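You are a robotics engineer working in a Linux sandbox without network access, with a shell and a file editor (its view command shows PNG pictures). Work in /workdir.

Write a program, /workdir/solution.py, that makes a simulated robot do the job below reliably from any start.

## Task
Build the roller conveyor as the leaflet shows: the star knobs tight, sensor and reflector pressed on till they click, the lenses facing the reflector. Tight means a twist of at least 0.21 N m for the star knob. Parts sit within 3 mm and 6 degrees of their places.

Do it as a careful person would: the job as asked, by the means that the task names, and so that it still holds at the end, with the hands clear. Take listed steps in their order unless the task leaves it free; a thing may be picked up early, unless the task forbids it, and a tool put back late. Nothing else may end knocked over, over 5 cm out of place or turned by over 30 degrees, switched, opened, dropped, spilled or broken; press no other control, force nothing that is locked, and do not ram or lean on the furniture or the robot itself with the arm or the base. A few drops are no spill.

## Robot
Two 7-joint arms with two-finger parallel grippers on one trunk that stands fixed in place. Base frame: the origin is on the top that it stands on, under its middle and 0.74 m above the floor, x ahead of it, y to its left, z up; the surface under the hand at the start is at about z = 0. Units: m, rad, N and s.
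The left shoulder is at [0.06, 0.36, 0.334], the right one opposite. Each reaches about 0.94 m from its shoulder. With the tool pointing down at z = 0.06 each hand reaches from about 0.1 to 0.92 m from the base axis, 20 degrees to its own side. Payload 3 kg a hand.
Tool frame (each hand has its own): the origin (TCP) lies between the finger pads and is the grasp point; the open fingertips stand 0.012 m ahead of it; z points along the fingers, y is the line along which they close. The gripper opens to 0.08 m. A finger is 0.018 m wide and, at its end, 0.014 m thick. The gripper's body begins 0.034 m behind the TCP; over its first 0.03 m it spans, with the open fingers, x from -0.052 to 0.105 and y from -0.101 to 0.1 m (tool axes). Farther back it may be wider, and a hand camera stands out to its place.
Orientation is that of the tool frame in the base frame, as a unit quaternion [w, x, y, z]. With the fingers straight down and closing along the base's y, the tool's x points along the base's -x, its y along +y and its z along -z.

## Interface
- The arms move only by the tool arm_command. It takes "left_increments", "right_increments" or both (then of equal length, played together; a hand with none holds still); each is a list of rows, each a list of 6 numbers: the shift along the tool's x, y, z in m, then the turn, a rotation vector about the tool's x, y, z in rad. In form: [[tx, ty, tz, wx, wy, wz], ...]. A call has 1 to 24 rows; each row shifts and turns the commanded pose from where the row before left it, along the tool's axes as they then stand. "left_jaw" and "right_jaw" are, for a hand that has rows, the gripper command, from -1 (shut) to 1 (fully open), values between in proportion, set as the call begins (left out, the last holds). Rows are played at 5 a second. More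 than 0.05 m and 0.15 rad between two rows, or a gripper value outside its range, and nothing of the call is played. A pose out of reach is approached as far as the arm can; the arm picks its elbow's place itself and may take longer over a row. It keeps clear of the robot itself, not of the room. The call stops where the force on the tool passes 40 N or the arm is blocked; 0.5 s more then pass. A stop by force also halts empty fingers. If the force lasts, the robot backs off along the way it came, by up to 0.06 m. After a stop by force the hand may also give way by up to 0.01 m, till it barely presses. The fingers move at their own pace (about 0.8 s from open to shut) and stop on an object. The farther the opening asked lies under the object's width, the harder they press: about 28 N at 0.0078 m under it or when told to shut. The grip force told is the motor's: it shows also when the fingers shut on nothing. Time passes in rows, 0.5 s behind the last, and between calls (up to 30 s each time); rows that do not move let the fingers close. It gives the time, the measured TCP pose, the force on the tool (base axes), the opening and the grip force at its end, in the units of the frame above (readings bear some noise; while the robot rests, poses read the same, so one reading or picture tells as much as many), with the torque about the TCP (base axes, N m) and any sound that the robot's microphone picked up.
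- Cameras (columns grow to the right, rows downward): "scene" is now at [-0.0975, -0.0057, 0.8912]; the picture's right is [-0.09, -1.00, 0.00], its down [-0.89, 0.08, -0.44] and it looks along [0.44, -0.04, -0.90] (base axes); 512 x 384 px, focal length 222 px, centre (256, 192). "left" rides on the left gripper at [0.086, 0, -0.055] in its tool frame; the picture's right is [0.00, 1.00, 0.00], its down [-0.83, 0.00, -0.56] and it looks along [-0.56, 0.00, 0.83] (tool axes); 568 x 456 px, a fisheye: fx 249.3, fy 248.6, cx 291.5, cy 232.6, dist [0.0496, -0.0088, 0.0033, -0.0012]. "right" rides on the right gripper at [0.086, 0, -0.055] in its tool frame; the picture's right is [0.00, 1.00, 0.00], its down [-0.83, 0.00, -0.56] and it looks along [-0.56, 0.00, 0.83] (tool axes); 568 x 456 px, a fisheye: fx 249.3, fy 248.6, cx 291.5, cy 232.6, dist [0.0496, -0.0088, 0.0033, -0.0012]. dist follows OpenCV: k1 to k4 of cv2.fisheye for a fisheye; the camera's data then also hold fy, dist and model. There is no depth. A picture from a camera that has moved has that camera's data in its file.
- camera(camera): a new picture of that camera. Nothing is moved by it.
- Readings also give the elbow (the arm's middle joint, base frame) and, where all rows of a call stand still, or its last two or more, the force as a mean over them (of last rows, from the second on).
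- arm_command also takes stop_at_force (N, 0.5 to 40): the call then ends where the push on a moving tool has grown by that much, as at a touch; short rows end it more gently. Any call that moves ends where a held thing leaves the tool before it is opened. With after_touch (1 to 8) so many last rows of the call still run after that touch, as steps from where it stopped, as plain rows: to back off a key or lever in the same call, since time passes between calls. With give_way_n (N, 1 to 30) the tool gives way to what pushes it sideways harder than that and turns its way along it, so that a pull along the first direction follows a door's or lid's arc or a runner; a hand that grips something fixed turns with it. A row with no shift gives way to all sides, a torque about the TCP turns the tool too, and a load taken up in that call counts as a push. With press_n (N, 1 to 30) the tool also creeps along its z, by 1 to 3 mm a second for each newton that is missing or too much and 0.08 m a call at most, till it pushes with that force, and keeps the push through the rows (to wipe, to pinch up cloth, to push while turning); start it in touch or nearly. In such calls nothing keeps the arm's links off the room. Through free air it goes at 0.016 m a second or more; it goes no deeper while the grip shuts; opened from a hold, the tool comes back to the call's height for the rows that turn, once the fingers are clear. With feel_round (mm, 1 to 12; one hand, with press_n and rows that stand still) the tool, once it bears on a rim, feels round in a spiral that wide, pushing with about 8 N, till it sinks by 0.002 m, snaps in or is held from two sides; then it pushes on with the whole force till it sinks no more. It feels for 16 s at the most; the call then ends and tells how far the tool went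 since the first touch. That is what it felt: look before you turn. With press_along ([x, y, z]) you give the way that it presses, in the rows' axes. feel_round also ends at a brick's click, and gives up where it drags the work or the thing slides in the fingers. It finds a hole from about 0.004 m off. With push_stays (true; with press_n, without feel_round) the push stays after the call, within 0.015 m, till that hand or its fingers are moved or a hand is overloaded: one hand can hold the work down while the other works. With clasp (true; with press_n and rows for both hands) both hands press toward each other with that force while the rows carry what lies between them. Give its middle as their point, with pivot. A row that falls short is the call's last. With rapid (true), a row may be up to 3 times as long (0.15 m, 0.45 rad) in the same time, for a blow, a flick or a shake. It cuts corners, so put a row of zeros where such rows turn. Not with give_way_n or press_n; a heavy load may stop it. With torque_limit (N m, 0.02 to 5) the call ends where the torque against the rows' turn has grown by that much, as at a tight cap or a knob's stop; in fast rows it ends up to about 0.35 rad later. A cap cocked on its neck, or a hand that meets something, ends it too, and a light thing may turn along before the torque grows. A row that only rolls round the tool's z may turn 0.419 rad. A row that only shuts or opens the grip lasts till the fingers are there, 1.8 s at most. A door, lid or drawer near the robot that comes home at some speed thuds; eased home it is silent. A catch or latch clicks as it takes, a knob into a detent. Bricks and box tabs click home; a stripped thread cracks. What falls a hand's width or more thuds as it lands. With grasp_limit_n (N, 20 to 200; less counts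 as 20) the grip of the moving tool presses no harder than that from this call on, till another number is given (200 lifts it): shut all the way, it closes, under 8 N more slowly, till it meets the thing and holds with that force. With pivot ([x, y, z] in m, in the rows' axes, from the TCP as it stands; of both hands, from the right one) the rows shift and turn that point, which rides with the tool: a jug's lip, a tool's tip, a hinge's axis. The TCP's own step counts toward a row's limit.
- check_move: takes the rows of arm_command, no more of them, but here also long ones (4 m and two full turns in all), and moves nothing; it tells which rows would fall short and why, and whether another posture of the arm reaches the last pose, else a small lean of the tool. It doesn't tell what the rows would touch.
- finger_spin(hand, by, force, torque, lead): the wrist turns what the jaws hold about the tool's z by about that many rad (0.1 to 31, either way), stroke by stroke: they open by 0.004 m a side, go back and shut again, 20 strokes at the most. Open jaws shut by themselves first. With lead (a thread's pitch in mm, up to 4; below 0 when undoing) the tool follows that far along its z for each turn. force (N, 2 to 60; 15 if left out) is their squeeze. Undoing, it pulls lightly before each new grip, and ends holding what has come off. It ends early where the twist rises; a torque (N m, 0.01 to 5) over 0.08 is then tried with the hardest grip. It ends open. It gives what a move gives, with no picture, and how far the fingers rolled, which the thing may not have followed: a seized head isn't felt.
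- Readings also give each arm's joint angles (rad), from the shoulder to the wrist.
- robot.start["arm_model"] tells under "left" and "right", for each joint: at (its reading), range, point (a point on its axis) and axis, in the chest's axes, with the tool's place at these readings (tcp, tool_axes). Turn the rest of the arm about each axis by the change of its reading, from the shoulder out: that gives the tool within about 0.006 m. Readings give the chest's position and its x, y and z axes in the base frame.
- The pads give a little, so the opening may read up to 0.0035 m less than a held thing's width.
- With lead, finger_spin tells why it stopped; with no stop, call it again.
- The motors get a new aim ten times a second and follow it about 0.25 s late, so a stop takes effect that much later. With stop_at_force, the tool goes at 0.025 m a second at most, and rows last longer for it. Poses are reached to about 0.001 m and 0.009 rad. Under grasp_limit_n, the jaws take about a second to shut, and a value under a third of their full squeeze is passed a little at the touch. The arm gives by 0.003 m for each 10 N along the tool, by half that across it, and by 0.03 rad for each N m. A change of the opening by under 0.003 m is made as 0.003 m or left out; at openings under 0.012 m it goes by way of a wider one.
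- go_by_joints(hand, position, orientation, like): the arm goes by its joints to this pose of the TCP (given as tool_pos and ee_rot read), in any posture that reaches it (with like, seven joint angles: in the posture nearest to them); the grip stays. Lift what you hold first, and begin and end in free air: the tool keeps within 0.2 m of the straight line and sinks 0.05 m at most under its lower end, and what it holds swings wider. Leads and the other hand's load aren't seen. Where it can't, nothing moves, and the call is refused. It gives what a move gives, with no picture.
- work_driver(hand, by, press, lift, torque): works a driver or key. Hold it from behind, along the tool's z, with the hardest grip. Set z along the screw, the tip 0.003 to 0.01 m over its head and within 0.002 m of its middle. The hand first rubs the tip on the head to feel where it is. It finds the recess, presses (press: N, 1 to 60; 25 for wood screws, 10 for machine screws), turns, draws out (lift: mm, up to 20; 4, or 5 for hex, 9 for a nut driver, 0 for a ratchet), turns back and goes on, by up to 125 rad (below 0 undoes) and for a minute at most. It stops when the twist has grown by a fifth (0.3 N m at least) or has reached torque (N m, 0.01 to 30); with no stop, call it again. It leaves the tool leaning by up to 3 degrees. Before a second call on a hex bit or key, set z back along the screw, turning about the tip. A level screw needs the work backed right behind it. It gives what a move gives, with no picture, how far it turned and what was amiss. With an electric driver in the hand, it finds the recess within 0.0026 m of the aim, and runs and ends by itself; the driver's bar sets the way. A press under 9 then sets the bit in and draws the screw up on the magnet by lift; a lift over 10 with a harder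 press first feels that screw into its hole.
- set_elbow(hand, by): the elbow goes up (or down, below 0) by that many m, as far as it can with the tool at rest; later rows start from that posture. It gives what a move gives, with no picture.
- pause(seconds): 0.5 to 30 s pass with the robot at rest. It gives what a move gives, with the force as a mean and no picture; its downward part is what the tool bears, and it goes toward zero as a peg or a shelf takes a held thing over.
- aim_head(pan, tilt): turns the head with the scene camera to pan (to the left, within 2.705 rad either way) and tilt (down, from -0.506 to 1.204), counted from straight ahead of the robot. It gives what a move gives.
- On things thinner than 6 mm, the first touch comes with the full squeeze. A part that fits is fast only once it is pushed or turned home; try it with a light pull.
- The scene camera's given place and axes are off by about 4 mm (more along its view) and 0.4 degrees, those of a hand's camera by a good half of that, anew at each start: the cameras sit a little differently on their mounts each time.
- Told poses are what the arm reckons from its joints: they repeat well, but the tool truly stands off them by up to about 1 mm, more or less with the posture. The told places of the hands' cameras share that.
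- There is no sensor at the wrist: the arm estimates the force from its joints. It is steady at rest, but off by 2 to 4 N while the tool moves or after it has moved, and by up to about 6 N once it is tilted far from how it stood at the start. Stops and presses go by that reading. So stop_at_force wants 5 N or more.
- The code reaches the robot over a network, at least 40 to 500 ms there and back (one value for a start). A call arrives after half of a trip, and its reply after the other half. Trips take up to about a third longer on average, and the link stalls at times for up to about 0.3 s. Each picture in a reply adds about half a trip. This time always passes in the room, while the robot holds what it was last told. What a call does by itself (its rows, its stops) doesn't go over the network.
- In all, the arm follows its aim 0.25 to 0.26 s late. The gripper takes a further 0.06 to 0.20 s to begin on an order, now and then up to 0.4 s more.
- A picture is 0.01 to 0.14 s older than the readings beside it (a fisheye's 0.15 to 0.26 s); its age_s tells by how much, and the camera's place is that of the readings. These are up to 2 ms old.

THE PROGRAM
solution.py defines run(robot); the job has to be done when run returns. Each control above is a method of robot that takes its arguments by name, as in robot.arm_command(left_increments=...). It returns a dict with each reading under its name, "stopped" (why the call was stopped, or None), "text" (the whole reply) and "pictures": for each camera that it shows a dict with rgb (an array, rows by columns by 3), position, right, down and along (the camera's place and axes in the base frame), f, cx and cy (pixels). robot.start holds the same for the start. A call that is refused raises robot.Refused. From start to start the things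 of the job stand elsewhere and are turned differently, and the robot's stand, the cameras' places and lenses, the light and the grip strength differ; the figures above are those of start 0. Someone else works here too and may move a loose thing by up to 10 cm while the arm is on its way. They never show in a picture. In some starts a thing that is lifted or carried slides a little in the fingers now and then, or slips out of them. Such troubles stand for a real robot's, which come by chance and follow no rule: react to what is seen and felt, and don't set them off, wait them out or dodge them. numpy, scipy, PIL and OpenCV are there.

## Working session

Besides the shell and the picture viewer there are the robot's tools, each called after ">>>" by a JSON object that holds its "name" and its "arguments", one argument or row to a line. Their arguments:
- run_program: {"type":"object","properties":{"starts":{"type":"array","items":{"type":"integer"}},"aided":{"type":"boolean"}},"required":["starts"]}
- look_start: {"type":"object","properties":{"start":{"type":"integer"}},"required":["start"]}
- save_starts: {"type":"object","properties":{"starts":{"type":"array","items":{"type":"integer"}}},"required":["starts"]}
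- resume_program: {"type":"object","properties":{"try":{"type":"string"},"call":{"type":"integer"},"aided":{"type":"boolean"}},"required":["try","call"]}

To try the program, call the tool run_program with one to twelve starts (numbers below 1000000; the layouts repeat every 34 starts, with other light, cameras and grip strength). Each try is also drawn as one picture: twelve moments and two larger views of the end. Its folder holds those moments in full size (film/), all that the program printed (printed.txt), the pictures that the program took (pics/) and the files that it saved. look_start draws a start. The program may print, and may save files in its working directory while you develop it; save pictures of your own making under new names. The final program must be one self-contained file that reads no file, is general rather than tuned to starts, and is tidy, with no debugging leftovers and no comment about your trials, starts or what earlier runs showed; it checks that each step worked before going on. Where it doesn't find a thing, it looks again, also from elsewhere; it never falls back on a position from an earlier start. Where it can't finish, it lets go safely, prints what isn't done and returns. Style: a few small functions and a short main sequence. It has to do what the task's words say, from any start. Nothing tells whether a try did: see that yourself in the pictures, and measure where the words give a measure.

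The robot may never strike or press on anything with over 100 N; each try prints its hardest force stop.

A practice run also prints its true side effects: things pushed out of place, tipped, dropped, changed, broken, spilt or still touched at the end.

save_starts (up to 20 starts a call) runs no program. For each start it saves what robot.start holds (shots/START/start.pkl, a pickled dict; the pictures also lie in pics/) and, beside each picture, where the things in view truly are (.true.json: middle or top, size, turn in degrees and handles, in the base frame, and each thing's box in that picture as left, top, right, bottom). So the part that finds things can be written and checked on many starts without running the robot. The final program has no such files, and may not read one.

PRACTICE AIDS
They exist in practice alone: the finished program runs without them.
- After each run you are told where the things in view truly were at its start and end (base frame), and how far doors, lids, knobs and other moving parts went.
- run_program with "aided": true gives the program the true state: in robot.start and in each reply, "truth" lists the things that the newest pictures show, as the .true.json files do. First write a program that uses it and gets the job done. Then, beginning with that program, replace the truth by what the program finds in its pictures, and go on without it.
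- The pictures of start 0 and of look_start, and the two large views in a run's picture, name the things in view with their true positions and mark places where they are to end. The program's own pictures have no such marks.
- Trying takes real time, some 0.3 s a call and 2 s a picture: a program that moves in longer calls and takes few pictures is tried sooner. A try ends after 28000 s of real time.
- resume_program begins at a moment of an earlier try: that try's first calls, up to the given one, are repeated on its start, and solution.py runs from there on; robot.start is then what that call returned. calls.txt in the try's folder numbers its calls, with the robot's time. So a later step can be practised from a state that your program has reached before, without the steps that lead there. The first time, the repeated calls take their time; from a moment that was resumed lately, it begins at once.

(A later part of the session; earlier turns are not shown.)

```bash
cd /workdir && cat dev/src/1_*.py dev/src/2_*.py dev/src/3_*.py
```

```text
"""Builds the roller conveyor of the leaflet: rollers, guides, star knobs, sensor, reflector, end stop.

Parts are found by colour and measured by fitting their edge models to the pictures. Grasps and arm
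postures are planned against a box model of the table top. Each part is checked in the hand before it
is put in, and in its place afterwards. Poses are 4 x 4 matrices; lengths are in m unless marked mm.
"""
from contextlib import suppress
from dataclasses import dataclass
from functools import cached_property, lru_cache, partial
from heapq import heappop, heappush
from itertools import islice, product

import cv2
import numpy as np
from numpy.linalg import inv, norm
from scipy.spatial.transform import Rotation

MM = 0.001
DEG = np.pi / 180
NOTHING = np.zeros((0, 4, 4))


class Trouble(Exception):
    """A step that did not work as planned."""


class NoWay(Trouble):
    """A move that was not begun, for want of a clear way."""


def ranked(options):
    """Yields options by their sums of costs, least first, as (sum, option).

    Each option comes with an iterator of its costs, none below 0, which is run only as far as needed.
    """
    queue = [(0.0, index, option, costs) for index, (option, costs) in enumerate(options)]
    while queue:
        total, index, option, costs = heappop(queue)
        cost = next(costs, None)
        if cost is None:
            yield total, option
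        elif cost < np.inf:
            heappush(queue, (total + cost, index, option, costs))


def cheapest(options):
    return next(ranked(options), (np.inf, None))


# ---------------------------------------------------------------- poses and boxes

def pose(position=(0, 0, 0), turn=(0, 0, 0)):
    result = np.eye(4)
    result[:3, :3] = cv2.Rodrigues(np.array(turn, float))[0]
    result[:3, 3] = position
    return result


def shift(x=0.0, y=0.0, z=0.0):
    result = np.eye(4)
    result[:3, 3] = x, y, z
    return result


def turn(x=0.0, y=0.0, z=0.0):
    return pose(turn=(x, y, z))


def apply(transform, points):
    return np.asarray(points) @ transform[:3, :3].T + transform[:3, 3]


def difference(start, end):
    """The shift and the rotation vector that lead from one pose to another, in the first one's axes."""
    step = inv(start) @ end
    return np.concatenate([step[:3, 3], Rotation.from_matrix(step[:3, :3]).as_rotvec()])


def apart(first, second):
    return norm(first[:3, 3] - second[:3, 3])


def heading(of):
    return np.arctan2(of[1, 0], of[0, 0])


def raised(of, height):
    return shift(z=height) @ of


def at_height(of, z):
    return shift(z=z - of[2, 3]) @ of


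def pointing_down(x, y, z, yaw=0.0):
    return shift(x, y, z) @ turn(z=yaw) @ turn(y=np.pi)


def line(waypoints, step, angle):
    """Poses along straight legs through the waypoints, at most a step and an angle apart."""
    result = [waypoints[0]]
    for start, end in zip(waypoints, waypoints[1:]):
        way = difference(start, end)
        count = int(max(norm(way[:3]) / step, norm(way[3:]) / angle)) + 1
        result += [start @ pose(way[:3] * k / count, way[3:] * k / count) for k in range(1, count + 1)]
    return np.array(result)


def boxes(*spans):
    """Boxes given as (x0, x1, y0, y1, z0, z1) in mm, each as the matrix that maps the cube +-1 onto it."""
    limits = np.array(spans, float).reshape(-1, 3, 2) * MM
    return np.array([shift(*lim.mean(1)) @ np.diag([*abs(lim[:, 1] - lim[:, 0]) / 2, 1]) for lim in limits])


def unpack(solids):
    half = norm(solids[:, :3, :3], axis=1)
    return solids[:, :3, 3], solids[:, :3, :3] / half[:, None], half


def point_gaps(points, solids):
    """The distance of each point from the nearest box."""
    centre, axes, half = unpack(solids)
    local = points.reshape(-1, 3) @ axes - centre[:, None] @ axes
    outside = np.maximum(abs(local) - half[:, None], 0)
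    return np.sqrt(np.einsum('mni,mni->mn', outside, outside).min(0)).reshape(points.shape[:-1])


def gap(first, second, far=0.03):
    """The least gap between two sets of boxes by separating axes: below 0 where they overlap, `far` at most."""
    first = first.reshape(-1, 4, 4)
    (centre_a, axes_a, half_a), (centre_b, axes_b, half_b) = unpack(first), unpack(second)
    extent_a, extent_b = abs(first[:, :3, :3]).sum(2), abs(second[:, :3, :3]).sum(2)
    near = abs(centre_a[:, None] - centre_b) - extent_a[:, None] - extent_b < far
    i, j = np.nonzero(near.all(2))
    if not len(i):
        return far
    rows_a, rows_b = axes_a[i].transpose(0, 2, 1), axes_b[j].transpose(0, 2, 1)
    axes = np.concatenate([rows_a, rows_b, np.cross(rows_a[:, :, None], rows_b[:, None]).reshape(-1, 9, 3)], 1)
    axes /= np.maximum(norm(axes, axis=2, keepdims=True), 1e-9)
    spread = abs(axes @ first[i, :3, :3]).sum(2) + abs(axes @ second[j, :3, :3]).sum(2)
    gaps = abs(axes @ (centre_a[i] - centre_b[j])[..., None])[..., 0] - spread
    return min(far, np.where(spread > 1e-6, gaps, -np.inf).max(1).min())


def hidden(eye, points, solids):
    """Tells for each point whether a box lies between it and the eye."""
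    inward = inv(solids)
    start = inward[:, :3, :3] @ eye + inward[:, :3, 3]
    way = (points - eye) @ inward[:, :3, :3].transpose(0, 2, 1) + 1e-12
    low, high = (-1 - start[:, None]) / way, (1 - start[:, None]) / way
    enter, leave = np.minimum(low, high).max(2), np.maximum(low, high).min(2)
    return ((enter < leave) & (enter < 1) & (leave > 0)).any(0)


# ---------------------------------------------------------------- shapes of the parts (mm)

def prism(outline, low, high, step=3.0, smooth=False, rims=(True, True)):
    """Points on the edges of an upright prism, as rows: point, direction, both face normals, smoothness."""
    corners = np.c_[outline, np.zeros(len(outline))]
    sides = np.roll(corners, -1, 0) - corners
    up = np.array([0.0, 0.0, 1.0])
    normals = np.cross(sides, up) / norm(sides, axis=1)[:, None]
    rows = []

    def edge(start, way, first, second, soft):
        count = max(1, round(norm(way) / step))
        rows.extend([(start + way * (k + 0.5) / count) * MM, way / norm(way), first, second, [soft] * 3]
                    for k in range(count))

    for k, corner in enumerate(corners):
        if high > low:
            edge(corner + low * up, (high - low) * up, normals[k - 1], normals[k], smooth)
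        for z, face, wanted in ((low, -up, rims[0]), (high, up, rims[1])):
            if wanted:
                edge(corner + z * up, sides[k], normals[k] if high > low else up, face, False)
    return np.array(rows)


def rectangle(x0, x1, y0, y1):
    return [(x0, y0), (x1, y0), (x1, y1), (x0, y1)]


def circle(radius, x=0.0, y=0.0, count=32):
    angles = np.arange(count) * 2 * np.pi / count
    return np.c_[x + radius * np.cos(angles), y + radius * np.sin(angles)]


def star(grown=0.0):
    angles = np.arange(48) * np.pi / 24
    radius = grown + np.tile([15.6, 14.9, 13.0, 11.1, 10.3, 11.1, 13.0, 14.9], 6)
    return np.c_[radius * np.cos(angles), radius * np.sin(angles)]


def mark(outline, z, step=3.0):
    """The edges of a flat figure that faces up."""
    return prism(outline, z, z, step, rims=(False, True))


def moved(transform, edges):
    result = edges.copy()
    result[:, :4] = edges[:, :4] @ transform[:3, :3].T
    result[:, 0] += transform[:3, 3]
    return result


def patch(colour, z, *outlines, weight=1.0, step=2.0):
    """A level area that shows a colour, or with a weight below 0 does not; an outline within another is a hole."""
    corners = np.concatenate(outlines, dtype=float)
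    grid = np.mgrid[corners[:, 0].min() + 1:corners[:, 0].max():step,
                    corners[:, 1].min() + 1:corners[:, 1].max():step].reshape(2, -1).T
    within = [sum(cv2.pointPolygonTest(np.float32(outline), tuple(point), False) > 0 for outline in outlines) % 2 == 1
              for point in grid]
    return colour, weight, np.c_[grid[within], np.full(sum(within), z)] * MM


def oblong(colour, z, x, y, ground='table'):
    """The looks of a rectangle of one colour with the half sides x and y."""
    rim = rectangle(-x - 9, x + 9, -y - 9, y + 9), rectangle(-x - 3, x + 3, -y - 3, y + 3)
    return [patch(colour, z, rectangle(1 - x, x - 1, 1 - y, y - 1)), patch(colour, z, *rim, weight=-0.5),
            patch(ground, z, *rim, weight=0.2)]


@dataclass(eq=False)
class Kind:
    """What is known about a sort of thing. Its origin is its middle; fingers close on it along its y."""
    name: str
    edges: np.ndarray
    solids: np.ndarray
    looks: list
    height: float  # of its origin over the table, where it is first looked for
    symmetry: int = 2  # how many times its outline repeats in a turn round z
    guesses: tuple = (0,)  # turns in degrees by which a first look may be mistaken
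    fill: float = 1.0  # how much of its boxes' cross-section is solid
    width: float = 0.0  # between the fingers
    play: float = 0.006  # between it and each open finger
    offsets: tuple = (0,)  # where the fingers may take it, in mm from its middle toward the camera, best first
    heights: tuple = (0,)  # and in mm above its middle

    @property
    def half(self):
        return (abs(self.solids[:, :3, 3]) + abs(self.solids[:, :3, :3]).sum(2)).max(0)


RAIL_TOP = 0.06
RAIL_MIDDLE = 76
NOTCHES = [170 - 48 * k for k in range(7)]
STUDS = (146, -94)
PEG, SLOT = -146, -178
ALONG_X = turn(y=np.pi / 2)


def frame_kind():
    """The frame, with its origin at the height of the rails' tops; y runs along them toward the drive."""
    cuts = [(y, 4.15) for y in NOTCHES] + [(SLOT, 7.35)]
    outline = [(64.8, -196.3), (86.3, -196.3), (86.3, 196.3), (64.8, 196.3)]
    outline += [p for y, w in cuts for p in ((64.8, y + w), (74.8, y + w), (74.8, y - w), (64.8, y - w))]
    rail = np.concatenate([
        mark(outline, 0, 5), prism(rectangle(64.8, 86.3, -196.3, 196.3), -38, 0, 12, rims=(True, False)),
        prism(rectangle(72, 80, PEG - 4, PEG + 4), 0, 11.2, 3, rims=(False, True)),
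        *[prism(circle(3, RAIL_MIDDLE, y, 16), 16, 28, 3, True, (False, True)) for y in STUDS]])
    solids = np.concatenate([
        boxes((-102, -87, 146, 196, -34, -4), (-87, 87, 131, 161, -60, -38), (-87, 87, -161, -131, -60, -38)),
        *[boxes((s * 65, s * 87, -196.5, 196.5, -38, 0), (s * 72, s * 80, PEG - 4, PEG + 4, 0, 11),
                *[(s * 73, s * 79, y - 3, y + 3, 0, 28) for y in STUDS],
                *[(s * 87, s * 112, y - 15, y + 15, -60, -56) for y in (-146, 146)],
                *[(s * 95, s * 105, y - 5, y + 5, -56, -51) for y in (-146, 146)]) for s in (-1, 1)]])
    looks = [patch('metal', 0, *[rectangle(s * 67, s * 85, -195, 195) for s in (-1, 1)], step=4),
             patch('metal', -38, *[rectangle(-60, 60, y - 13, y + 13) for y in (-146, 146)], weight=0.5, step=4),
             patch('metal', 0, rectangle(-100, 100, -210, 210), rectangle(-90, 90, -200, 200), weight=-0.5, step=4),
             patch('metal', -38, rectangle(-40, 40, -125, 125), weight=-0.3, step=6)]
    return Kind('frame', np.concatenate([rail, moved(np.diag([-1.0, 1, 1, 1]), rail)]), solids, looks, RAIL_TOP)


def leaflet_kind():
    """The leaning board of the leaflet, with its origin in the middle of its lower front edge."""
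    lean, slope = turn(y=-60 * DEG), np.tan(30 * DEG)
    looks = [patch('table', -6, rectangle(-12, -3, -210, 210), weight=0.3, step=6)]
    for z in (5, 60, 120, 180):
        x = z * slope
        looks += [patch('paper', z, rectangle(x, x + 6, -208, 208), weight=0.15, step=6),
                  patch('paper', z, *[rectangle(x, x + 6, s * 192, s * 208) for s in (-1, 1)], weight=0.15, step=4),
                  patch('paper', z, *[rectangle(x, x + 6, s * 214, s * 230) for s in (-1, 1)], weight=-0.2, step=4)]
    solids = np.concatenate([lean @ boxes((0, 302, -211, 211, -10, 0)), boxes((70, 195, -211, 211, 0, 100))])
    return Kind('leaflet', moved(lean, mark(rectangle(0, 300, -210, 210), 0, 8)), solids, looks, 0.006, 1)


def rack_kind(slots):
    y = 23 * slots - 5
    walls = [rectangle(66, 81, -y, y), rectangle(-81, -66, -y, y)]
    edges = np.concatenate([prism(wall, -5, 11, 5) for wall in walls] + [prism(rectangle(-81, 81, -y, y), -11, -5, 5)])
    looks = [patch('wood', 11, *walls, step=3), *oblong('wood', 11, 81, y)[1:],
             patch('table', 0, rectangle(-81, 81, -y, y), weight=-0.5, step=6)]
    solids = boxes((66, 81, -y, y, -11, 11), (-81, -66, -y, y, -11, 11), (-81, 81, -y, y, -11, -5))
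    return Kind('rack', edges, solids, looks, 0.011)


def roller_kind(name, colour):
    end = np.concatenate([mark(circle(11.1, count=48), 62.7), mark(circle(3.15, count=16), 74),
                          prism(circle(3.95, count=16), 62.7, 73.2, 1.5, True, (True, False))])
    edges = np.concatenate([prism(circle(12.5), -61, 61, 4, True, (False, False)), end, moved(turn(x=np.pi), end)])
    solids = boxes(*[(-x, x, -y, y, -z, z) for x, y, z in ((61, 12.5, 7), (61, 7, 12.5), (61, 10.3, 10.3), (74, 3.3, 3.3))])
    return Kind(name, moved(ALONG_X, edges), solids,
                oblong(colour, 6, 62, 10, 'ground'), 0.02, fill=0.85, width=0.025, play=0.003,
                offsets=(0, 15, -15, 30, -30), heights=(4, 7))


def block_kind(name, colour, x, y, z, *marks, **details):
    edges = np.concatenate([prism(rectangle(-x, x, -y, y), -z, z, max(x / 30, 2)), *marks])
    return Kind(name, edges, boxes((-x, x, -y, y, -z, z)), oblong(colour, z, x, y), z * MM, width=2 * y * MM, **details)


FRAME, LEAFLET, RACKS = frame_kind(), leaflet_kind(), [rack_kind(4), rack_kind(3)]
DRIVE_ROLLER, STEEL_ROLLER = roller_kind('drive roller', 'black'), roller_kind('steel roller', 'steel')
GUIDE = block_kind('side guide', 'yellow', 152, 10, 8, *[mark(circle(3.4, x, 0, 16), 8) for x in (-120, 120)],
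                   play=0.0035, offsets=(15, 0, 30, -20, 50, 70, -45), heights=(10.5, 12.5, 14.5))
END_STOP = block_kind('end stop', 'red', 74, 7, 23, offsets=(0, 15, -15, 35, -35, 50, -50, 62, -62), heights=(14, 21))
SENSOR, REFLECTOR = (block_kind(name, colour, 9, 10, 18, guesses=range(0, 180, 30), heights=(13, 18))
                     for name, colour in (('light sensor', 'blue'), ('reflector', 'white')))
KNOB = Kind('star knob',
            np.concatenate([prism(star(), 0, 11.5, 3, True), mark(circle(4.2, count=16), 11.5),
                            prism(circle(7.5, count=20), -11.5, 0, 3, True, (True, False))]),
            boxes((-15.6, 15.6, -4, 4, 0, 11.5), (-11, 11, -14, 14, 0, 11.5), (-7.5, 7.5, -7.5, 7.5, -11.5, 0)),
            [patch('black', 11.5, star(-1), circle(5), weight=0.6), patch('metal', 11.5, star(-1), weight=0.4),
             patch('black', 11.5, circle(3.5), weight=-0.2), patch('black', 11.5, circle(24), star(3), weight=-0.5),
             patch('wood', 11.5, circle(24), star(3), weight=-0.5), patch('table', 11.5, circle(24), star(3), weight=0.3)],
            0.0115, 6, (0, 20, 40), 0.8, 0.028, heights=(10, 14, 17.5))


# ---------------------------------------------------------------- pictures

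# Shades as (log red/green, log blue/green, log green) less those of the table top, and the colours they count for.
SHADES = {'table': (0, 0, 0), 'grey': (0.22, -0.05, -0.05), 'black': (0.22, -0.05, -0.9), 'white': (0.25, -0.06, 0.55),
          'wood': (0.42, -0.31, -0.3), 'yellow': (0.36, -1.0, 0.4), 'red': (0.95, -0.15, -0.3),
          'blue': (-0.05, 0.42, -0.2)}
BLENDS = {'metal': ('grey', 'white', 'black'), 'steel': ('grey', 'white'), 'paper': ('grey', 'white'),
          'ground': ('table', 'wood'), 'lens': ('red', 'wood')}


class View:
    """A picture, the pose of its camera, and boxes round the hand that carried the camera."""

    def __init__(self, picture, camera, hand=NOTHING):
        self.lens, self.camera, self.hand = picture, camera, hand
        self.image = cv2.GaussianBlur(picture['rgb'].astype(np.float32), (0, 0), 0.6)

    @cached_property
    def shares(self):
        """For each shade, how likely each pixel is to be of it."""
        logs = np.log(cv2.GaussianBlur(self.image, (0, 0), 0.7) + 8)
        shades = np.dstack([logs[..., 0] - logs[..., 1], logs[..., 2] - logs[..., 1], logs[..., 1]])
        plain = shades[(abs(shades[..., 1]) < 0.15) & (shades[..., 2] > 3.6)]
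        shades -= np.median(plain[plain[:, 0] < np.percentile(plain[:, 0], 8) + 0.09], axis=0)
        odds = np.array([np.exp(-norm((shades - np.float32(shade)) * np.float32([1, 1, 0.22]), axis=2) / 0.03)
                         for shade in SHADES.values()]) + 1e-30
        return dict(zip(SHADES, odds / odds.sum(0)))

    def colour(self, name, points):
        """How far rows of points in the room show a colour."""
        image = sum(self.shares[shade] for shade in BLENDS.get(name, [name]))
        return self.sample(self.pixels(apply(inv(self.camera), points)), image)

    def sharpness(self, points, blockers):
        """How well the camera sees each point: 0 where it is hidden or out of the picture."""
        eye = self.camera[:3, 3]
        seen = self.inside(self.pixels(apply(inv(self.camera), points)))
        seen[seen] = ~hidden(eye, points[seen], np.concatenate([blockers, self.hand]))
        return seen * abs(eye[2] - points[:, 2]) / norm(eye - points, axis=1) ** 3

    def pixels(self, points):
        """Where points given in the camera's axes appear."""
        lens, radius = self.lens, np.hypot(points[..., 0], points[..., 1]) + 1e-12
        angle = np.arctan2(radius, points[..., 2])
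        if 'dist' in lens:
            angle = np.minimum(angle, 1.5)
            bent = angle * np.polyval([*lens['dist'][::-1], 1], angle ** 2)
        else:
            bent = np.tan(np.minimum(angle, 1.5))
        scale = np.array([lens['f'], lens.get('fy', lens['f'])])
        return points[..., :2] * (bent / radius)[..., None] * scale + (lens['cx'], lens['cy'])

    def inside(self, pixels):
        height, width = self.image.shape[:2]
        within = (pixels > 4).all(-1) & (pixels < (width - 5, height - 5)).all(-1)
        return within & (norm(pixels - (self.lens['cx'], self.lens['cy']), axis=-1) < 280)

    def sample(self, pixels, image=None):
        pixels = pixels.astype(np.float32)
        return cv2.remap(self.image if image is None else image, pixels[..., 0], pixels[..., 1], cv2.INTER_LINEAR)

    def visible(self, edges, place, blockers):
        """The edge points that the camera can see, for a model at a place in the camera's axes."""
        eye = inv(place)[:3, 3]
        sight = eye - edges[:, 0]
        facing = np.einsum('nkj,nj->nk', edges[:, 2:4], sight) > 0
        keep = np.where(edges[:, 4, 0] > 0, facing[:, 0] != facing[:, 1], facing.any(1))
        edges = edges[keep & self.inside(self.pixels(apply(place, edges[:, 0])))]
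        points = apply(self.camera @ place, edges[:, 0])
        sight = self.camera[:3, 3] - points
        points += 3 * MM * sight / norm(sight, axis=1)[:, None]
        return edges[~hidden(self.camera[:3, 3], points, np.concatenate([blockers, self.hand]))]

    def nearest_edges(self, edges, place, reach):
        """For each model point the picture's edge beside it: its pixel, its normal and how clear it is."""
        pixels = self.pixels(apply(place, edges[:, 0]))
        along = self.pixels(apply(place, edges[:, 0] + 1e-4 * edges[:, 1])) - pixels
        along /= norm(along, axis=1)[:, None] + 1e-12
        across = along[:, ::-1] * (1, -1)
        offsets = np.arange(-reach - 1, reach + 1.1, 0.5)
        profile = sum(self.sample((pixels + k * along)[:, None] + offsets[:, None] * across[:, None])
                      for k in (-1, 0, 1)) / 3
        slope = norm(profile[:, 2:] - profile[:, :-2], axis=2)
        before, middle, after = slope[:, :-2], slope[:, 1:-1], slope[:, 2:]
        peaks = np.where((middle >= before) & (middle >= after), middle, 0)
        best = np.arange(len(pixels)), np.argmax(np.sqrt(peaks) * np.exp(-(offsets[2:-2] / reach) ** 2), 1)
        bend = np.minimum(before[best] - 2 * middle[best] + after[best], -1e-6)
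        found = offsets[2:-2][best[1]] + np.clip(0.25 * (before[best] - after[best]) / bend, -0.3, 0.3)
        return pixels + found[:, None] * across, across, np.clip((peaks[best] - 2) / 7, 0, 1)


def told_camera(picture):
    axes = np.array([picture['right'], picture['down'], picture['along']]).T
    return pose(picture['position'], Rotation.from_matrix(axes).as_rotvec())


def match(views, kind, places, spread, blockers, reaches):
    """Finds the parameters for which the model's edges fall on those of the pictures.

    places(parameters) gives the model's pose in each camera's axes, spread how far each parameter may be
    from 0. Returns the parameters and the share of visible edge points that lie on a clear edge.
    """
    spread, values, share = np.array(spread, float), np.zeros(len(spread)), 0.0
    core = kind.solids @ np.diag([1, kind.fill, kind.fill, 1])

    def misses(scaled):
        return np.concatenate([((view.pixels(apply(place, points)) - targets) * normals).sum(1) for view, place,
                               (points, targets, normals, _) in zip(views, places(scaled * spread), found) if len(points)])

    for reach in reaches:
        found = []
        for view, place in zip(views, places(values * spread)):
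            seen = view.visible(kind.edges, place, np.concatenate([blockers, view.camera @ place @ core]))
            found.append((seen[:, 0], *(view.nearest_edges(seen, place, reach) if len(seen) else ([], [], []))))
        clear = np.concatenate([entry[3] for entry in found])
        if len(clear) < 12:
            return values * spread, 0.0
        miss = misses(values)
        rates = np.array([(misses(values + 1e-3 * unit) - miss) / 1e-3 for unit in np.eye(len(values))]).T
        for scale in np.geomspace(reach / 2, max(reach / 6, 0.35), 4):
            weights = 2 * clear / (1 + (miss / scale) ** 2)
            step = -np.linalg.solve(rates.T @ (rates * weights[:, None]) + np.eye(len(values)),
                                    rates.T @ (weights * miss) + values)
            values, miss = values + step, miss + rates @ step
        share = np.mean(clear * np.exp(-(miss / 0.9) ** 2))
    return values * spread, share


def fit(views, kind, starts, spread, blockers, reaches=(5, 4, 3, 2, 1.5)):
    """The best pose of a thing near some starting poses, the first preferred, and the share of edges that agree.

    spread is the doubt along and round the thing's own axes, in mm and degrees.
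    """
    cameras, results = [inv(view.camera) for view in views], []
    for start in starts:
        values, share = match(views, kind, lambda v: [camera @ start @ pose(v[:3], v[3:]) for camera in cameras],
                              np.array(spread) * ([MM] * 3 + [DEG] * 3), blockers, reaches)
        results.append((start @ pose(values[:3], values[3:]), share))
    return max(results, key=lambda result: result[1] + 0.02 * (result is results[0]))


def lengthwise(place):
    """Starting poses for a fit, so that it does not take one edge at a part's end for the next."""
    return [place @ shift(x * MM) for x in (0, -2, 2)]


def sweep(views, kind, area, blockers, count, yaws=None):
    """The poses in an area (x0, x1, y0, y1) at which the pictures, laid onto the table, best match a kind's looks."""
    margin = max(norm(points[:, :2], axis=1).max() for *_, points in kind.looks)
    cell = max(2 * MM, margin / 45)
    rim = int(margin / cell) + 2
    grid = np.mgrid[area[0] - rim * cell:area[1] + rim * cell:cell, area[2] - rim * cell:area[3] + rim * cell:cell]
    layers = {}
    for colour, z in {(colour, points[0, 2]) for colour, _, points in kind.looks}:
        plane = np.dstack([*grid, np.full(grid.shape[1:], kind.height + z)])
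        rough = plane[::5, ::5]
        weights = [cv2.resize(view.sharpness(rough.reshape(-1, 3), blockers).reshape(rough.shape[:2]), None, fx=5, fy=5)
                   [:grid.shape[1], :grid.shape[2]] for view in views]
        shown = sum(weight * view.colour(colour, plane) for view, weight in zip(views, weights))
        layers[colour, z] = np.float32((shown + 0.003) / (sum(weights) + 0.01))
    if yaws is None:
        yaws = np.arange(0, 2 * np.pi / kind.symmetry, min(0.26, 7 * MM / margin))
    best, best_yaw = np.full(grid.shape[1:], -np.inf), np.zeros(grid.shape[1:])
    for yaw in yaws:
        score = 0
        for colour, weight, points in kind.looks:
            kernel = np.zeros((2 * rim + 1,) * 2, np.float32)
            np.add.at(kernel, tuple(np.round(apply(turn(z=yaw), points)[:, :2].T / cell).astype(int) + rim), 1)
            score = score + cv2.filter2D(layers[colour, points[0, 2]], -1, kernel * weight / len(points))
        best_yaw[score > best] = yaw
        best = np.maximum(best, score)
    best[:rim] = best[-rim:] = best[:, :rim] = best[:, -rim:] = -1
    peaks = (best == cv2.dilate(best, np.ones((13, 13)))) & (best > 0)
    found = sorted(zip(*np.nonzero(peaks)), key=lambda at: -best[at])[:count]
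    return [(shift(*grid[:, i, j], kind.height) @ turn(z=best_yaw[i, j]), best[i, j]) for i, j in found]
```

```bash
cd /workdir && cat dev/src/4_*.py dev/src/5_*.py
```

```text
# ---------------------------------------------------------------- arms

OPEN = 0.08
LEVER = np.array([1, 1, 1, 0.1, 0.1, 0.1])  # weighs a turn against a shift
HAND = boxes((-18, 18, -103, 103, -55, -34), (-27, 27, -104, 104, -115, -55), (-54, -26, -19, 19, -86, -40),
             (20, 90, -6, 6, -98, -64), (-45, 45, -45, 45, -200, -100))
CAMERA = pose((0.094, 0, -0.066), (0, -34 * DEG, 0)) @ boxes((-13, 13, -18, 18, -15, 15))
ROBOT_BODY = boxes((-250, 95, -35, 35, 0, 125), (-75, 75, -65, 65, 0, 80), (-250, 25, -35, 35, 0, 1000),
                   (-20, 125, 295, 425, 0, 400), (-20, 125, -425, -295, 0, 400))
KEEP_OUT = np.concatenate([boxes((-500, 1500, -1500, 1500, -100, 0)),
                           *[shift(0.06, y) @ turn(z=k * np.pi / 4) @ boxes((-98, 98, -41, 41, 0, 380))
                             for y in (0.36, -0.36) for k in range(4)]])


def finger_boxes(opening):
    y = opening / 2 / MM
    return boxes(*[(-x, x, side * (y + inner), side * (y + outer), low, high) for side in (1, -1)
                   for x, inner, outer, low, high in ((9, 0, 15, -7, 12), (10, 4, 17.5, -12, -7), (10, 7, 21, -19, -12),
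                                                      (11, 7, 27, -34, -19))])


@lru_cache(maxsize=None)
def hand_boxes(opening):
    return np.concatenate([finger_boxes(opening), HAND, CAMERA])


class Arm:
    """One arm: its kinematics, its commanded pose and its camera's mount."""

    def __init__(self, cell, name):
        self.cell, self.name, self.side = cell, name, 1 if name == 'left' else -1
        model = cell.robot.start['arm_model'][name]
        chest = np.array(cell.robot.start['chest position'])
        self.zero, (self.low, self.high) = np.array(model['at']), np.array(model['range']).T
        self.points = np.array(model['point']) + chest
        self.axes = np.array(model['axis']) / norm(model['axis'], axis=1)[:, None]
        self.twists = np.zeros((7, 4, 4))
        self.twists[:, :3, :3] = np.cross(np.eye(3), self.axes[:, None])
        self.twists[:, :3, 3] = np.cross(self.points, self.axes)
        self.tool = shift(*(model['tcp'] + chest))
        self.tool[:3, :3] = Rotation.from_matrix(np.array(model['tool_axes']).T).as_matrix()
        self.aim, self.agreed = self.pose, 1
        self.opening, self.held, self.grip = OPEN, None, None
        self.mount = inv(self.pose) @ told_camera(cell.robot.start['pictures'][name])
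        self.parked, self.shunned = False, []
        self.rest()

    def reading(self, key):
        return np.array(self.cell.state[f'{self.name}_{key}'])

    @property
    def pose(self):
        return pose(self.reading('tool_pos'), Rotation.from_quat(np.roll(self.reading('ee_rot'), -1)).as_rotvec())

    @property
    def joints(self):
        return self.reading('joint angles')

    @property
    def width(self):
        return float(self.reading('width'))

    def holds(self):
        return bool(self.held) and abs(self.width - self.held.kind.width) < 4 * MM

    def look(self):
        picture = self.cell.robot.camera(camera=self.name)['pictures'][self.name]
        hand = np.concatenate([finger_boxes(self.width), HAND])
        return View(picture, self.pose @ self.mount, self.pose @ hand)

    def chain(self, joints):
        """For rows of joint angles: the tool poses, and a point on and the direction of each joint's axis."""
        moved, points, axes = np.tile(np.eye(4), (len(joints), 1, 1)), [], []
        for twist, point, axis, angle in zip(self.twists, self.points, self.axes, (joints - self.zero).T):
            points.append(moved[:, :3, :3] @ point + moved[:, :3, 3])
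            axes.append(moved[:, :3, :3] @ axis)
            angle = angle[:, None, None]
            moved = moved @ (np.eye(4) + np.sin(angle) * twist + (1 - np.cos(angle)) * (twist @ twist))
        return moved @ self.tool, np.stack(points, 1), np.stack(axes, 1)

    def step_toward(self, joints, goal, damping):
        """One least-squares step of the joints toward a tool pose, and how far off they were."""
        tools, points, axes = self.chain(joints)
        spin = Rotation.from_matrix(goal[:3, :3] @ tools[:, :3, :3].transpose(0, 2, 1)).as_rotvec()
        error = np.c_[goal[:3, 3] - tools[:, :3, 3], spin]
        rates = np.concatenate([np.cross(axes, tools[:, None, :3, 3] - points), axes], 2)
        step = rates @ np.linalg.solve(rates.transpose(0, 2, 1) @ rates + damping * np.eye(6), error[..., None])
        return step[..., 0], norm(error, axis=1)

    def postures(self, goal):
        """Joint angles that reach a tool pose, spread over all ways of holding the elbow and the wrist."""
        low, high = np.array([[-2, -1.2, -1.8, 1.2, -2.2, -0.3, -3.5], [2, 1.2, 1.8, 3, 2.2, 1.6, 2]])
        joints = np.vstack([self.joints, np.random.default_rng(0).uniform(low, high, (80, 7))])
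        for _ in range(28):
            step, error = self.step_toward(joints, goal, 2e-4)
            step /= np.maximum(1, abs(step).max(1, keepdims=True) / 0.6)
            joints = np.clip(joints + step, self.low + 0.06, self.high - 0.06)
        return joints[(error < 1e-3) & (abs(joints[:, 4]) < 2.3)]

    def track(self, joints, poses):
        """The joint angles that each given posture passes through when the tool follows the poses."""
        tracks = []
        for goal in poses:
            for _ in range(2):
                joints = joints + self.step_toward(joints, goal, 1e-5)[0]
            tracks.append(joints)
        return np.stack(tracks, 1)

    def balls(self, joints):
        """The centres of balls that cover the links from the upper arm to the wrist."""
        points = self.chain(joints.reshape(-1, 7))[1]
        shoulder, upper, elbow, wrist, flange = (points[:, k] for k in (0, 2, 3, 4, 6))
        centres = [(shoulder + 2 * upper) / 3, upper, elbow, (2 * elbow + wrist) / 3, (elbow + 2 * wrist) / 3,
                   wrist, (wrist + flange) / 2]
        return np.stack(centres, 1).reshape(*joints.shape[:-1], -1, 3)

    def rest(self):
        """Notes where the links and the hand stand while the other arm works."""
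        self.links = np.vstack([self.points[1] + (0, 0, 0.04), self.balls(self.joints)])
        self.solids = np.concatenate([[shift(*centre) @ boxes((-65, 65) * 3)[0] for centre in self.links[1:]],
                                      self.pose @ hand_boxes(self.opening)])

    def room(self, balls):
        """How far the links are from coming too near the other arm or a large thing."""
        between = norm(balls[..., None, :] - self.cell.other(self).links, axis=-1).min(-1)
        return np.minimum(point_gaps(balls, self.cell.large_obstacles()) - 0.075, between - 0.21)

    def strain(self, tracks):
        """How awkward each joint track is: infinite where it passes a limit or a link comes too near something."""
        spare, balls = np.minimum(tracks - self.low, self.high - tracks).min(1), self.balls(tracks)
        room = self.room(balls).min((1, 2))
        jumps = abs(np.diff(tracks, axis=1)).max((1, 2), initial=0)
        elbow = balls[:, :, 2, 2].min(1)
        cost = ((np.maximum(0.35 - spare, 0) ** 2).sum(1) * 10 + np.maximum(0.06 - room, 0) * 20
                + np.maximum(0.6 - elbow, 0) * 6 + np.maximum(jumps - 0.2, 0) * 5)
        least_spare = min(0.03, np.minimum(self.joints - self.low, self.high - self.joints).min() - 0.02)
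        least_room = min(0, self.room(self.balls(self.joints)).min() - 0.005)
        return np.where((spare.min(1) > least_spare) & (room > least_room) & (jumps < 0.6), cost, np.inf)

    def entries(self, waypoints):
        """Postures at the first waypoint from which the tool can follow the rest, with their strain, best first."""
        joints = self.postures(waypoints[0])
        if not len(joints):
            return []
        strain = self.strain(self.track(joints, line(waypoints, 0.025, 0.15)))
        order = np.argsort(strain + 0.08 * norm(joints - self.joints, axis=1))
        return [(joints[k], strain[k]) for k in order if strain[k] < 3.3]

    def load(self):
        """Boxes round the hand and what it holds, in the tool's axes."""
        held = [self.grip @ self.held.kind.solids] if self.held else []
        return np.concatenate([hand_boxes(self.opening), *held])

    def clearance(self, poses):
        return gap(poses[:, None] @ self.load(), np.concatenate([self.cell.obstacles(self.held), self.cell.other(self).solids]))

    def command(self, goals, step=0.04, angle=0.13, rest=0, opening=None, **options):
        """Moves the tool on straight lines through the goals and returns the reply."""
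        poses = line([self.aim, *goals], step, angle)
        rows = [difference(a, b).round(6).tolist() for a, b in zip(poses, poses[1:])] + [[0.0] * 6] * rest
        if opening is not None:
            self.opening = min(opening, OPEN)
            options[f'{self.name}_jaw'] = 2 * self.opening / OPEN - 1
        for first in range(0, len(rows), 24):
            reply = self.cell.do('arm_command', **{f'{self.name}_increments': rows[first:first + 24]}, **options)
            if reply['stopped']:
                break
        self.aim = poses[-1]
        if 'now the measured one' in (reply['stopped'] or ''):
            self.aim, self.agreed = self.pose, 1
        elif reply['stopped']:
            self.aim, self.agreed = min(line(poses, 0.0003, 0.005), key=lambda on: norm(difference(on, self.pose) * LEVER)), 2
        return reply

    def reckon(self):
        """Keeps the commanded pose in step with the readings, which scatter a little round it in free air."""
        error = difference(self.aim, self.pose)
        self.agreed = 1 if norm(error[:3]) > 2 * MM or norm(error[3:]) > 0.015 else min(self.agreed + 1, 6)
        self.aim = self.aim @ pose(error[:3] / self.agreed, error[3:] / self.agreed)

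    def press(self, force, goals=(), **options):
        """Pushes straight down with a force while the tool moves through the goals; returns the reply."""
        reply = self.command(goals, press_n=force, press_along=(-self.aim[2, :3]).tolist(), **options)
        self.aim, self.agreed = at_height(self.aim, self.pose[2, 3]), 0
        return reply

    def move(self, *goals, **options):
        """A move through free air that has to arrive."""
        reply = self.command(goals, **options)
        self.reckon()
        if reply['stopped'] or apart(self.pose, goals[-1]) > 8 * MM:
            raise Trouble(f'the {self.name} hand was held up: {reply["stopped"] or "it fell short"}')

    def in_reach(self, waypoints):
        poses = line([self.aim, *waypoints], 1, 1)
        rows = [difference(a, b).round(6).tolist() for a, b in zip(poses, poses[1:])]
        return 'every row is in reach' in self.cell.robot.check_move(**{f'{self.name}_increments': rows})['text']

    def clear(self, way):
        """Tells whether the hand keeps clear of things on a way, or where its ends are tight, not much tighter."""
        now, ends = self.clearance(self.aim[None]), self.clearance(np.array([way[0], way[-1]]))
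        return self.clearance(line(way, 0.012, 0.1)) >= min(8 * MM, now / 2, now - MM, max(ends / 2, 0))

    def follow(self, way, path, limit=np.inf):
        """Goes by a way to the start of a path, if that is clear and the arm can do both under a strain."""
        if not (self.clear([self.aim, *way, path[0]])
                and self.strain(self.track(self.joints[None], line([self.aim, *way, *path], 0.025, 0.15)))[0] < limit
                and self.in_reach([*way, *path])):
            return False
        self.move(*way, path[0], rest=1)
        return True

    def glide(self, path, limit):
        """Goes to the start of a path on straight lines, as low as is clear."""
        start, end = self.aim, path[0]
        heights = sorted({max(height, start[2, 3], end[2, 3]) for height in (0.0, 0.14, 0.18, 0.24, 0.32)})
        ways = [[at_height(start, height), at_height(end, height)] for height in heights] + [[]]
        return any(self.follow(way, path, limit) for way in ways)

    def outlets(self, postures, start):
        """The poses in free air to which postures can draw back from a pose, as (cost, index, pose, joints)."""
        for pull, height in product((0, 0.3, 0.6, 1), (0.2, 0.28, 0.36)):
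            gate = at_height(shift(*pull * ((0.38, 0.0) - start[:2, 3])) @ start, max(height, start[2, 3]))
            if self.clearance(gate[None]) > 0.02 and self.clear([start, gate]):
                tracks = self.track(postures, line([start, gate], 0.025, 0.15))
                for index, strain in enumerate(self.strain(tracks)):
                    if strain < np.inf:
                        yield strain + apart(start, gate), index, gate, tracks[index, -1]

    def swing(self, joints, goal):
        """Changes to a posture by the joints; tells whether it got there."""
        try:
            reply = self.cell.do('go_by_joints', hand=self.name, position=goal[:3, 3].tolist(), like=joints.tolist(),
                                 orientation=np.roll(Rotation.from_matrix(goal[:3, :3]).as_quat(), 1).tolist())
        except self.cell.robot.Refused:
            return False
        self.aim, self.agreed = goal, 5
        self.reckon()
        if reply['stopped']:
            raise Trouble(f'the {self.name} hand was held up: {reply["stopped"]}')
        return True

    def change_posture(self, entries, path):
        """Draws back into free air, swings to the posture of one of the entries and goes to the start of the path."""
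        def costs(cost, first, second):
            yield cost + 0.08 * norm(second - first)
            way = np.linspace(first, second, 40)
            tools = self.chain(way)[0]
            upright = not self.held or tools[:, 2, 2].max() < -0.5
            yield 0 if upright and self.clearance(tools) > 0.015 and self.room(self.balls(way)).min() > 0 else np.inf

        inlets = list(self.outlets(np.array([joints for joints, _ in entries]), path[0]))
        for _ in range(4):
            outlets = [(0, 0, None, self.joints), *self.outlets(self.joints[None], self.aim)]
            options = [((out, gate, second, index), costs(leave + enter + entries[index][1], first, second))
                       for leave, _, out, first in outlets for enter, index, gate, second in inlets]
            for _, (out, gate, joints, index) in islice(ranked(options), 12):
                if out is None or self.follow([], [out]):
                    if self.swing(joints, gate) and self.follow([], path):
                        return True
                    inlets = [inlet for inlet in inlets if norm(inlet[3] - joints) > 0.5]
                    break
        return False

    def travel(self, path):
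        """Brings the tool to the first pose of a path, in a posture from which it can follow the rest."""
        if self.glide(path, 0.6):
            return
        entries = self.entries(path)[:16]
        if entries and (self.glide(path, entries[0][1] + 0.5) or self.change_posture(entries, path)):
            return
        if not self.glide(path, np.inf):
            self.shunned.append(path[0])
            raise NoWay(f'the {self.name} arm finds no way to {path[0][:3, 3].round(3)}')

    def park(self):
        self.travel([pointing_down(0.36, self.side * 0.72, 0.38, self.side * 0.7)])
        self.parked = True
        self.rest()

    def set_fingers(self, opening):
        if not opening or self.held or abs(opening - self.opening) > MM:
            self.command([], rest=1, opening=opening)
        self.opening = self.width


# ---------------------------------------------------------------- the things on the table

TABLE_TOP = (0.06, 0.72, -0.6, 0.6)
VIEWPOINTS = [(0.38, 0.04), (0.44, -0.03), (0.35, 0.1)]
UNSEEN = boxes((100, 800, -600, 600, 0, 90), (600, 800, -400, 400, 0, 270))
STOCK = {DRIVE_ROLLER: 1, STEEL_ROLLER: 6, GUIDE: 2, KNOB: 4, SENSOR: 1, REFLECTOR: 1, END_STOP: 1}


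@dataclass(eq=False)
class Thing:
    kind: Kind
    pose: np.ndarray
    fitted: bool = False

    @property
    def solids(self):
        return self.pose @ self.kind.solids


class Cell:
    """The robot and what it knows of the things on the table."""

    def __init__(self, robot):
        self.robot, self.state, self.things = robot, robot.start, []
        self.frame = self.leaflet = None
        self.pushed = 0.0
        self.arms = [Arm(self, 'left'), Arm(self, 'right')]

    def do(self, control, **arguments):
        self.state = getattr(self.robot, control)(**arguments)
        return self.state

    def other(self, arm):
        return self.arms[arm is self.arms[0]]

    def use(self, arm):
        """Makes way for an arm: only one of them is ever over the table."""
        if not self.other(arm).parked:
            self.other(arm).park()
        arm.parked = False

    def loose(self, kind):
        return [thing for thing in self.things if thing.kind is kind and not thing.fitted]

    def solids(self, *without):
        return np.concatenate([ROBOT_BODY, *[thing.solids for thing in self.things if thing not in without]])

    def obstacles(self, *without):
        return np.concatenate([KEEP_OUT, self.solids(*without), NOTHING if self.frame else UNSEEN])

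    def large_obstacles(self):
        fixed = [self.frame.pose @ boxes((-87, 87, -197, 197, -60, 35))] if self.frame else [UNSEEN]
        return np.concatenate([KEEP_OUT, ROBOT_BODY, *fixed, self.leaflet.solids if self.leaflet else NOTHING])

    def find(self, kind, views, count, area=TABLE_TOP, without=(), yaws=None):
        """The poses of up to so many things of a kind that are not yet known, the surest first."""
        others = [thing for thing in self.things if thing not in without]
        blockers, results = self.solids(*without), []
        screens = np.concatenate([ROBOT_BODY, *[thing.solids for thing in others if thing.fitted or thing.kind is LEAFLET]])
        taken = self.solids(*without, *[thing for thing in others if thing.kind in RACKS and 'roller' in kind.name])
        for start, score in sweep(views, kind, area, screens, 2 * count + 4, yaws):
            if score > 0.7 and gap(start @ kind.solids, taken) > -9 * MM:
                doubt = 4 + 30 * kind.half[1]
                place, share = fit(views, kind, [start @ turn(z=guess * DEG) for guess in kind.guesses],
                                   (doubt, doubt, 1, 0.3, 0.3, 5), blockers, (doubt, 0.7 * doubt, 4, 3, 2, 1.5))
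                results.append((score + share, share, place))
        found = []
        for _, share, place in sorted(results, key=lambda result: -result[0]):
            if share > 0.35 and len(found) < count and gap(place @ kind.solids, taken) > -5 * MM:
                found.append(place)
                taken = np.concatenate([taken, place @ kind.solids])
        return found


def views_from(arm, poses):
    views = []
    for goal in poses:
        arm.travel([goal])
        views.append(arm.look())
    return views


def calibrate(arm, views, frame):
    """Finds how the hand's camera sits on its mount from views of the frame, and corrects the views."""
    cameras = [inv(view.camera) for view in views]
    spread = np.array([6, 6, 0.3, 0.1, 0.1, 1.5, 2.5, 2.5, 2.5, 0.3, 0.3, 0.3]) * np.tile(np.repeat([MM, DEG], 3), 2)
    values, share = match(views, FRAME, lambda v: [inv(pose(v[6:9], v[9:])) @ camera @ frame @ pose(v[:3], v[3:6])
                                                   for camera in cameras], spread, NOTHING, (8, 6, 4, 3, 2, 1.5, 1.5))
    if share < 0.5:
        raise Trouble(f'the {arm.name} camera does not see the frame clearly')
    correction = pose(values[6:9], values[9:])
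    arm.mount = arm.mount @ correction
    for view in views:
        view.camera = view.camera @ correction
    return frame @ pose(values[:3], values[3:6])


def find_leaflet(cell):
    arm = min(cell.arms, key=lambda arm: arm.parked)
    cell.use(arm)
    x, y = cell.frame.pose[:2, 3]
    for aside in (0, 0.15, -0.15):
        views = views_from(arm, [pointing_down(x + 0.09, y + aside, 0.37) @ turn(y=-0.25)])
        for place in cell.find(LEAFLET, views, 1, (x + 0.095, x + 0.3, y - 0.3, y + 0.3), [cell.leaflet],
                               np.arange(-40, 41, 2) * DEG):
            cell.things = [thing for thing in cell.things if thing is not cell.leaflet] + [Thing(LEAFLET, place)]
            cell.leaflet = cell.things[-1]
            return
    raise Trouble('the leaflet is not to be seen')


def overview(arm, spot):
    """Pictures of an arm's side of the table and of its middle."""
    x, y = spot
    return views_from(arm, [pointing_down(x, y + arm.side * 0.32, 0.28) @ turn(y=0.4),
                            pointing_down(x + 0.04, y, 0.24) @ turn(y=0.4)])


def note_things(cell, views):
    """Finds the leaflet, the racks and the parts that are not yet fitted."""
    cell.things = [thing for thing in cell.things if thing.fitted or thing is cell.leaflet]
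    find_leaflet(cell)
    for kind, count in {**dict.fromkeys(RACKS, 1), **STOCK}.items():
        count -= sum(thing.kind is kind for thing in cell.things)
        cell.things += [Thing(kind, place) for place in (cell.find(kind, views, count) if count else [])]


def survey(cell):
    """Looks the table over with both hands' cameras, measures the frame and notes all that is there."""
    for arm in cell.arms:
        arm.move(at_height(arm.aim, 0.38), pointing_down(0.42, arm.side * 0.42, 0.38))
        arm.rest()
    wide, frames = [], []
    for arm in cell.arms[::-1]:
        cell.use(arm)
        wide += overview(arm, VIEWPOINTS[0])
        views = wide[-2:] + views_from(arm, [pointing_down(0.38, 0.05, 0.21, yaw * arm.side) for yaw in (-1.3, 0, 1.3)])
        if not frames:
            starts = [start @ turn(z=yaw) for start, _ in sweep(views, FRAME, TABLE_TOP, NOTHING, 2) for yaw in (0, np.pi)]
            frames.append(fit(views, FRAME, starts, (8, 8, 1, 0.3, 0.3, 2), NOTHING, (9, 7, 5, 4, 3))[0])
        frames.append(calibrate(arm, views, frames[-1]))
    cell.frame = Thing(FRAME, frames[1] @ pose(*np.split(difference(*frames[1:]) / 2, 2)), True)
    cell.things.append(cell.frame)
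    note_things(cell, wide)


def look_again(cell, attempt):
    """Looks for the loose things anew, each time from another place."""
    views = []
    for arm in sorted(cell.arms, key=lambda arm: arm.parked):
        cell.use(arm)
        views += overview(arm, VIEWPOINTS[attempt % len(VIEWPOINTS)])
    note_things(cell, views)
```

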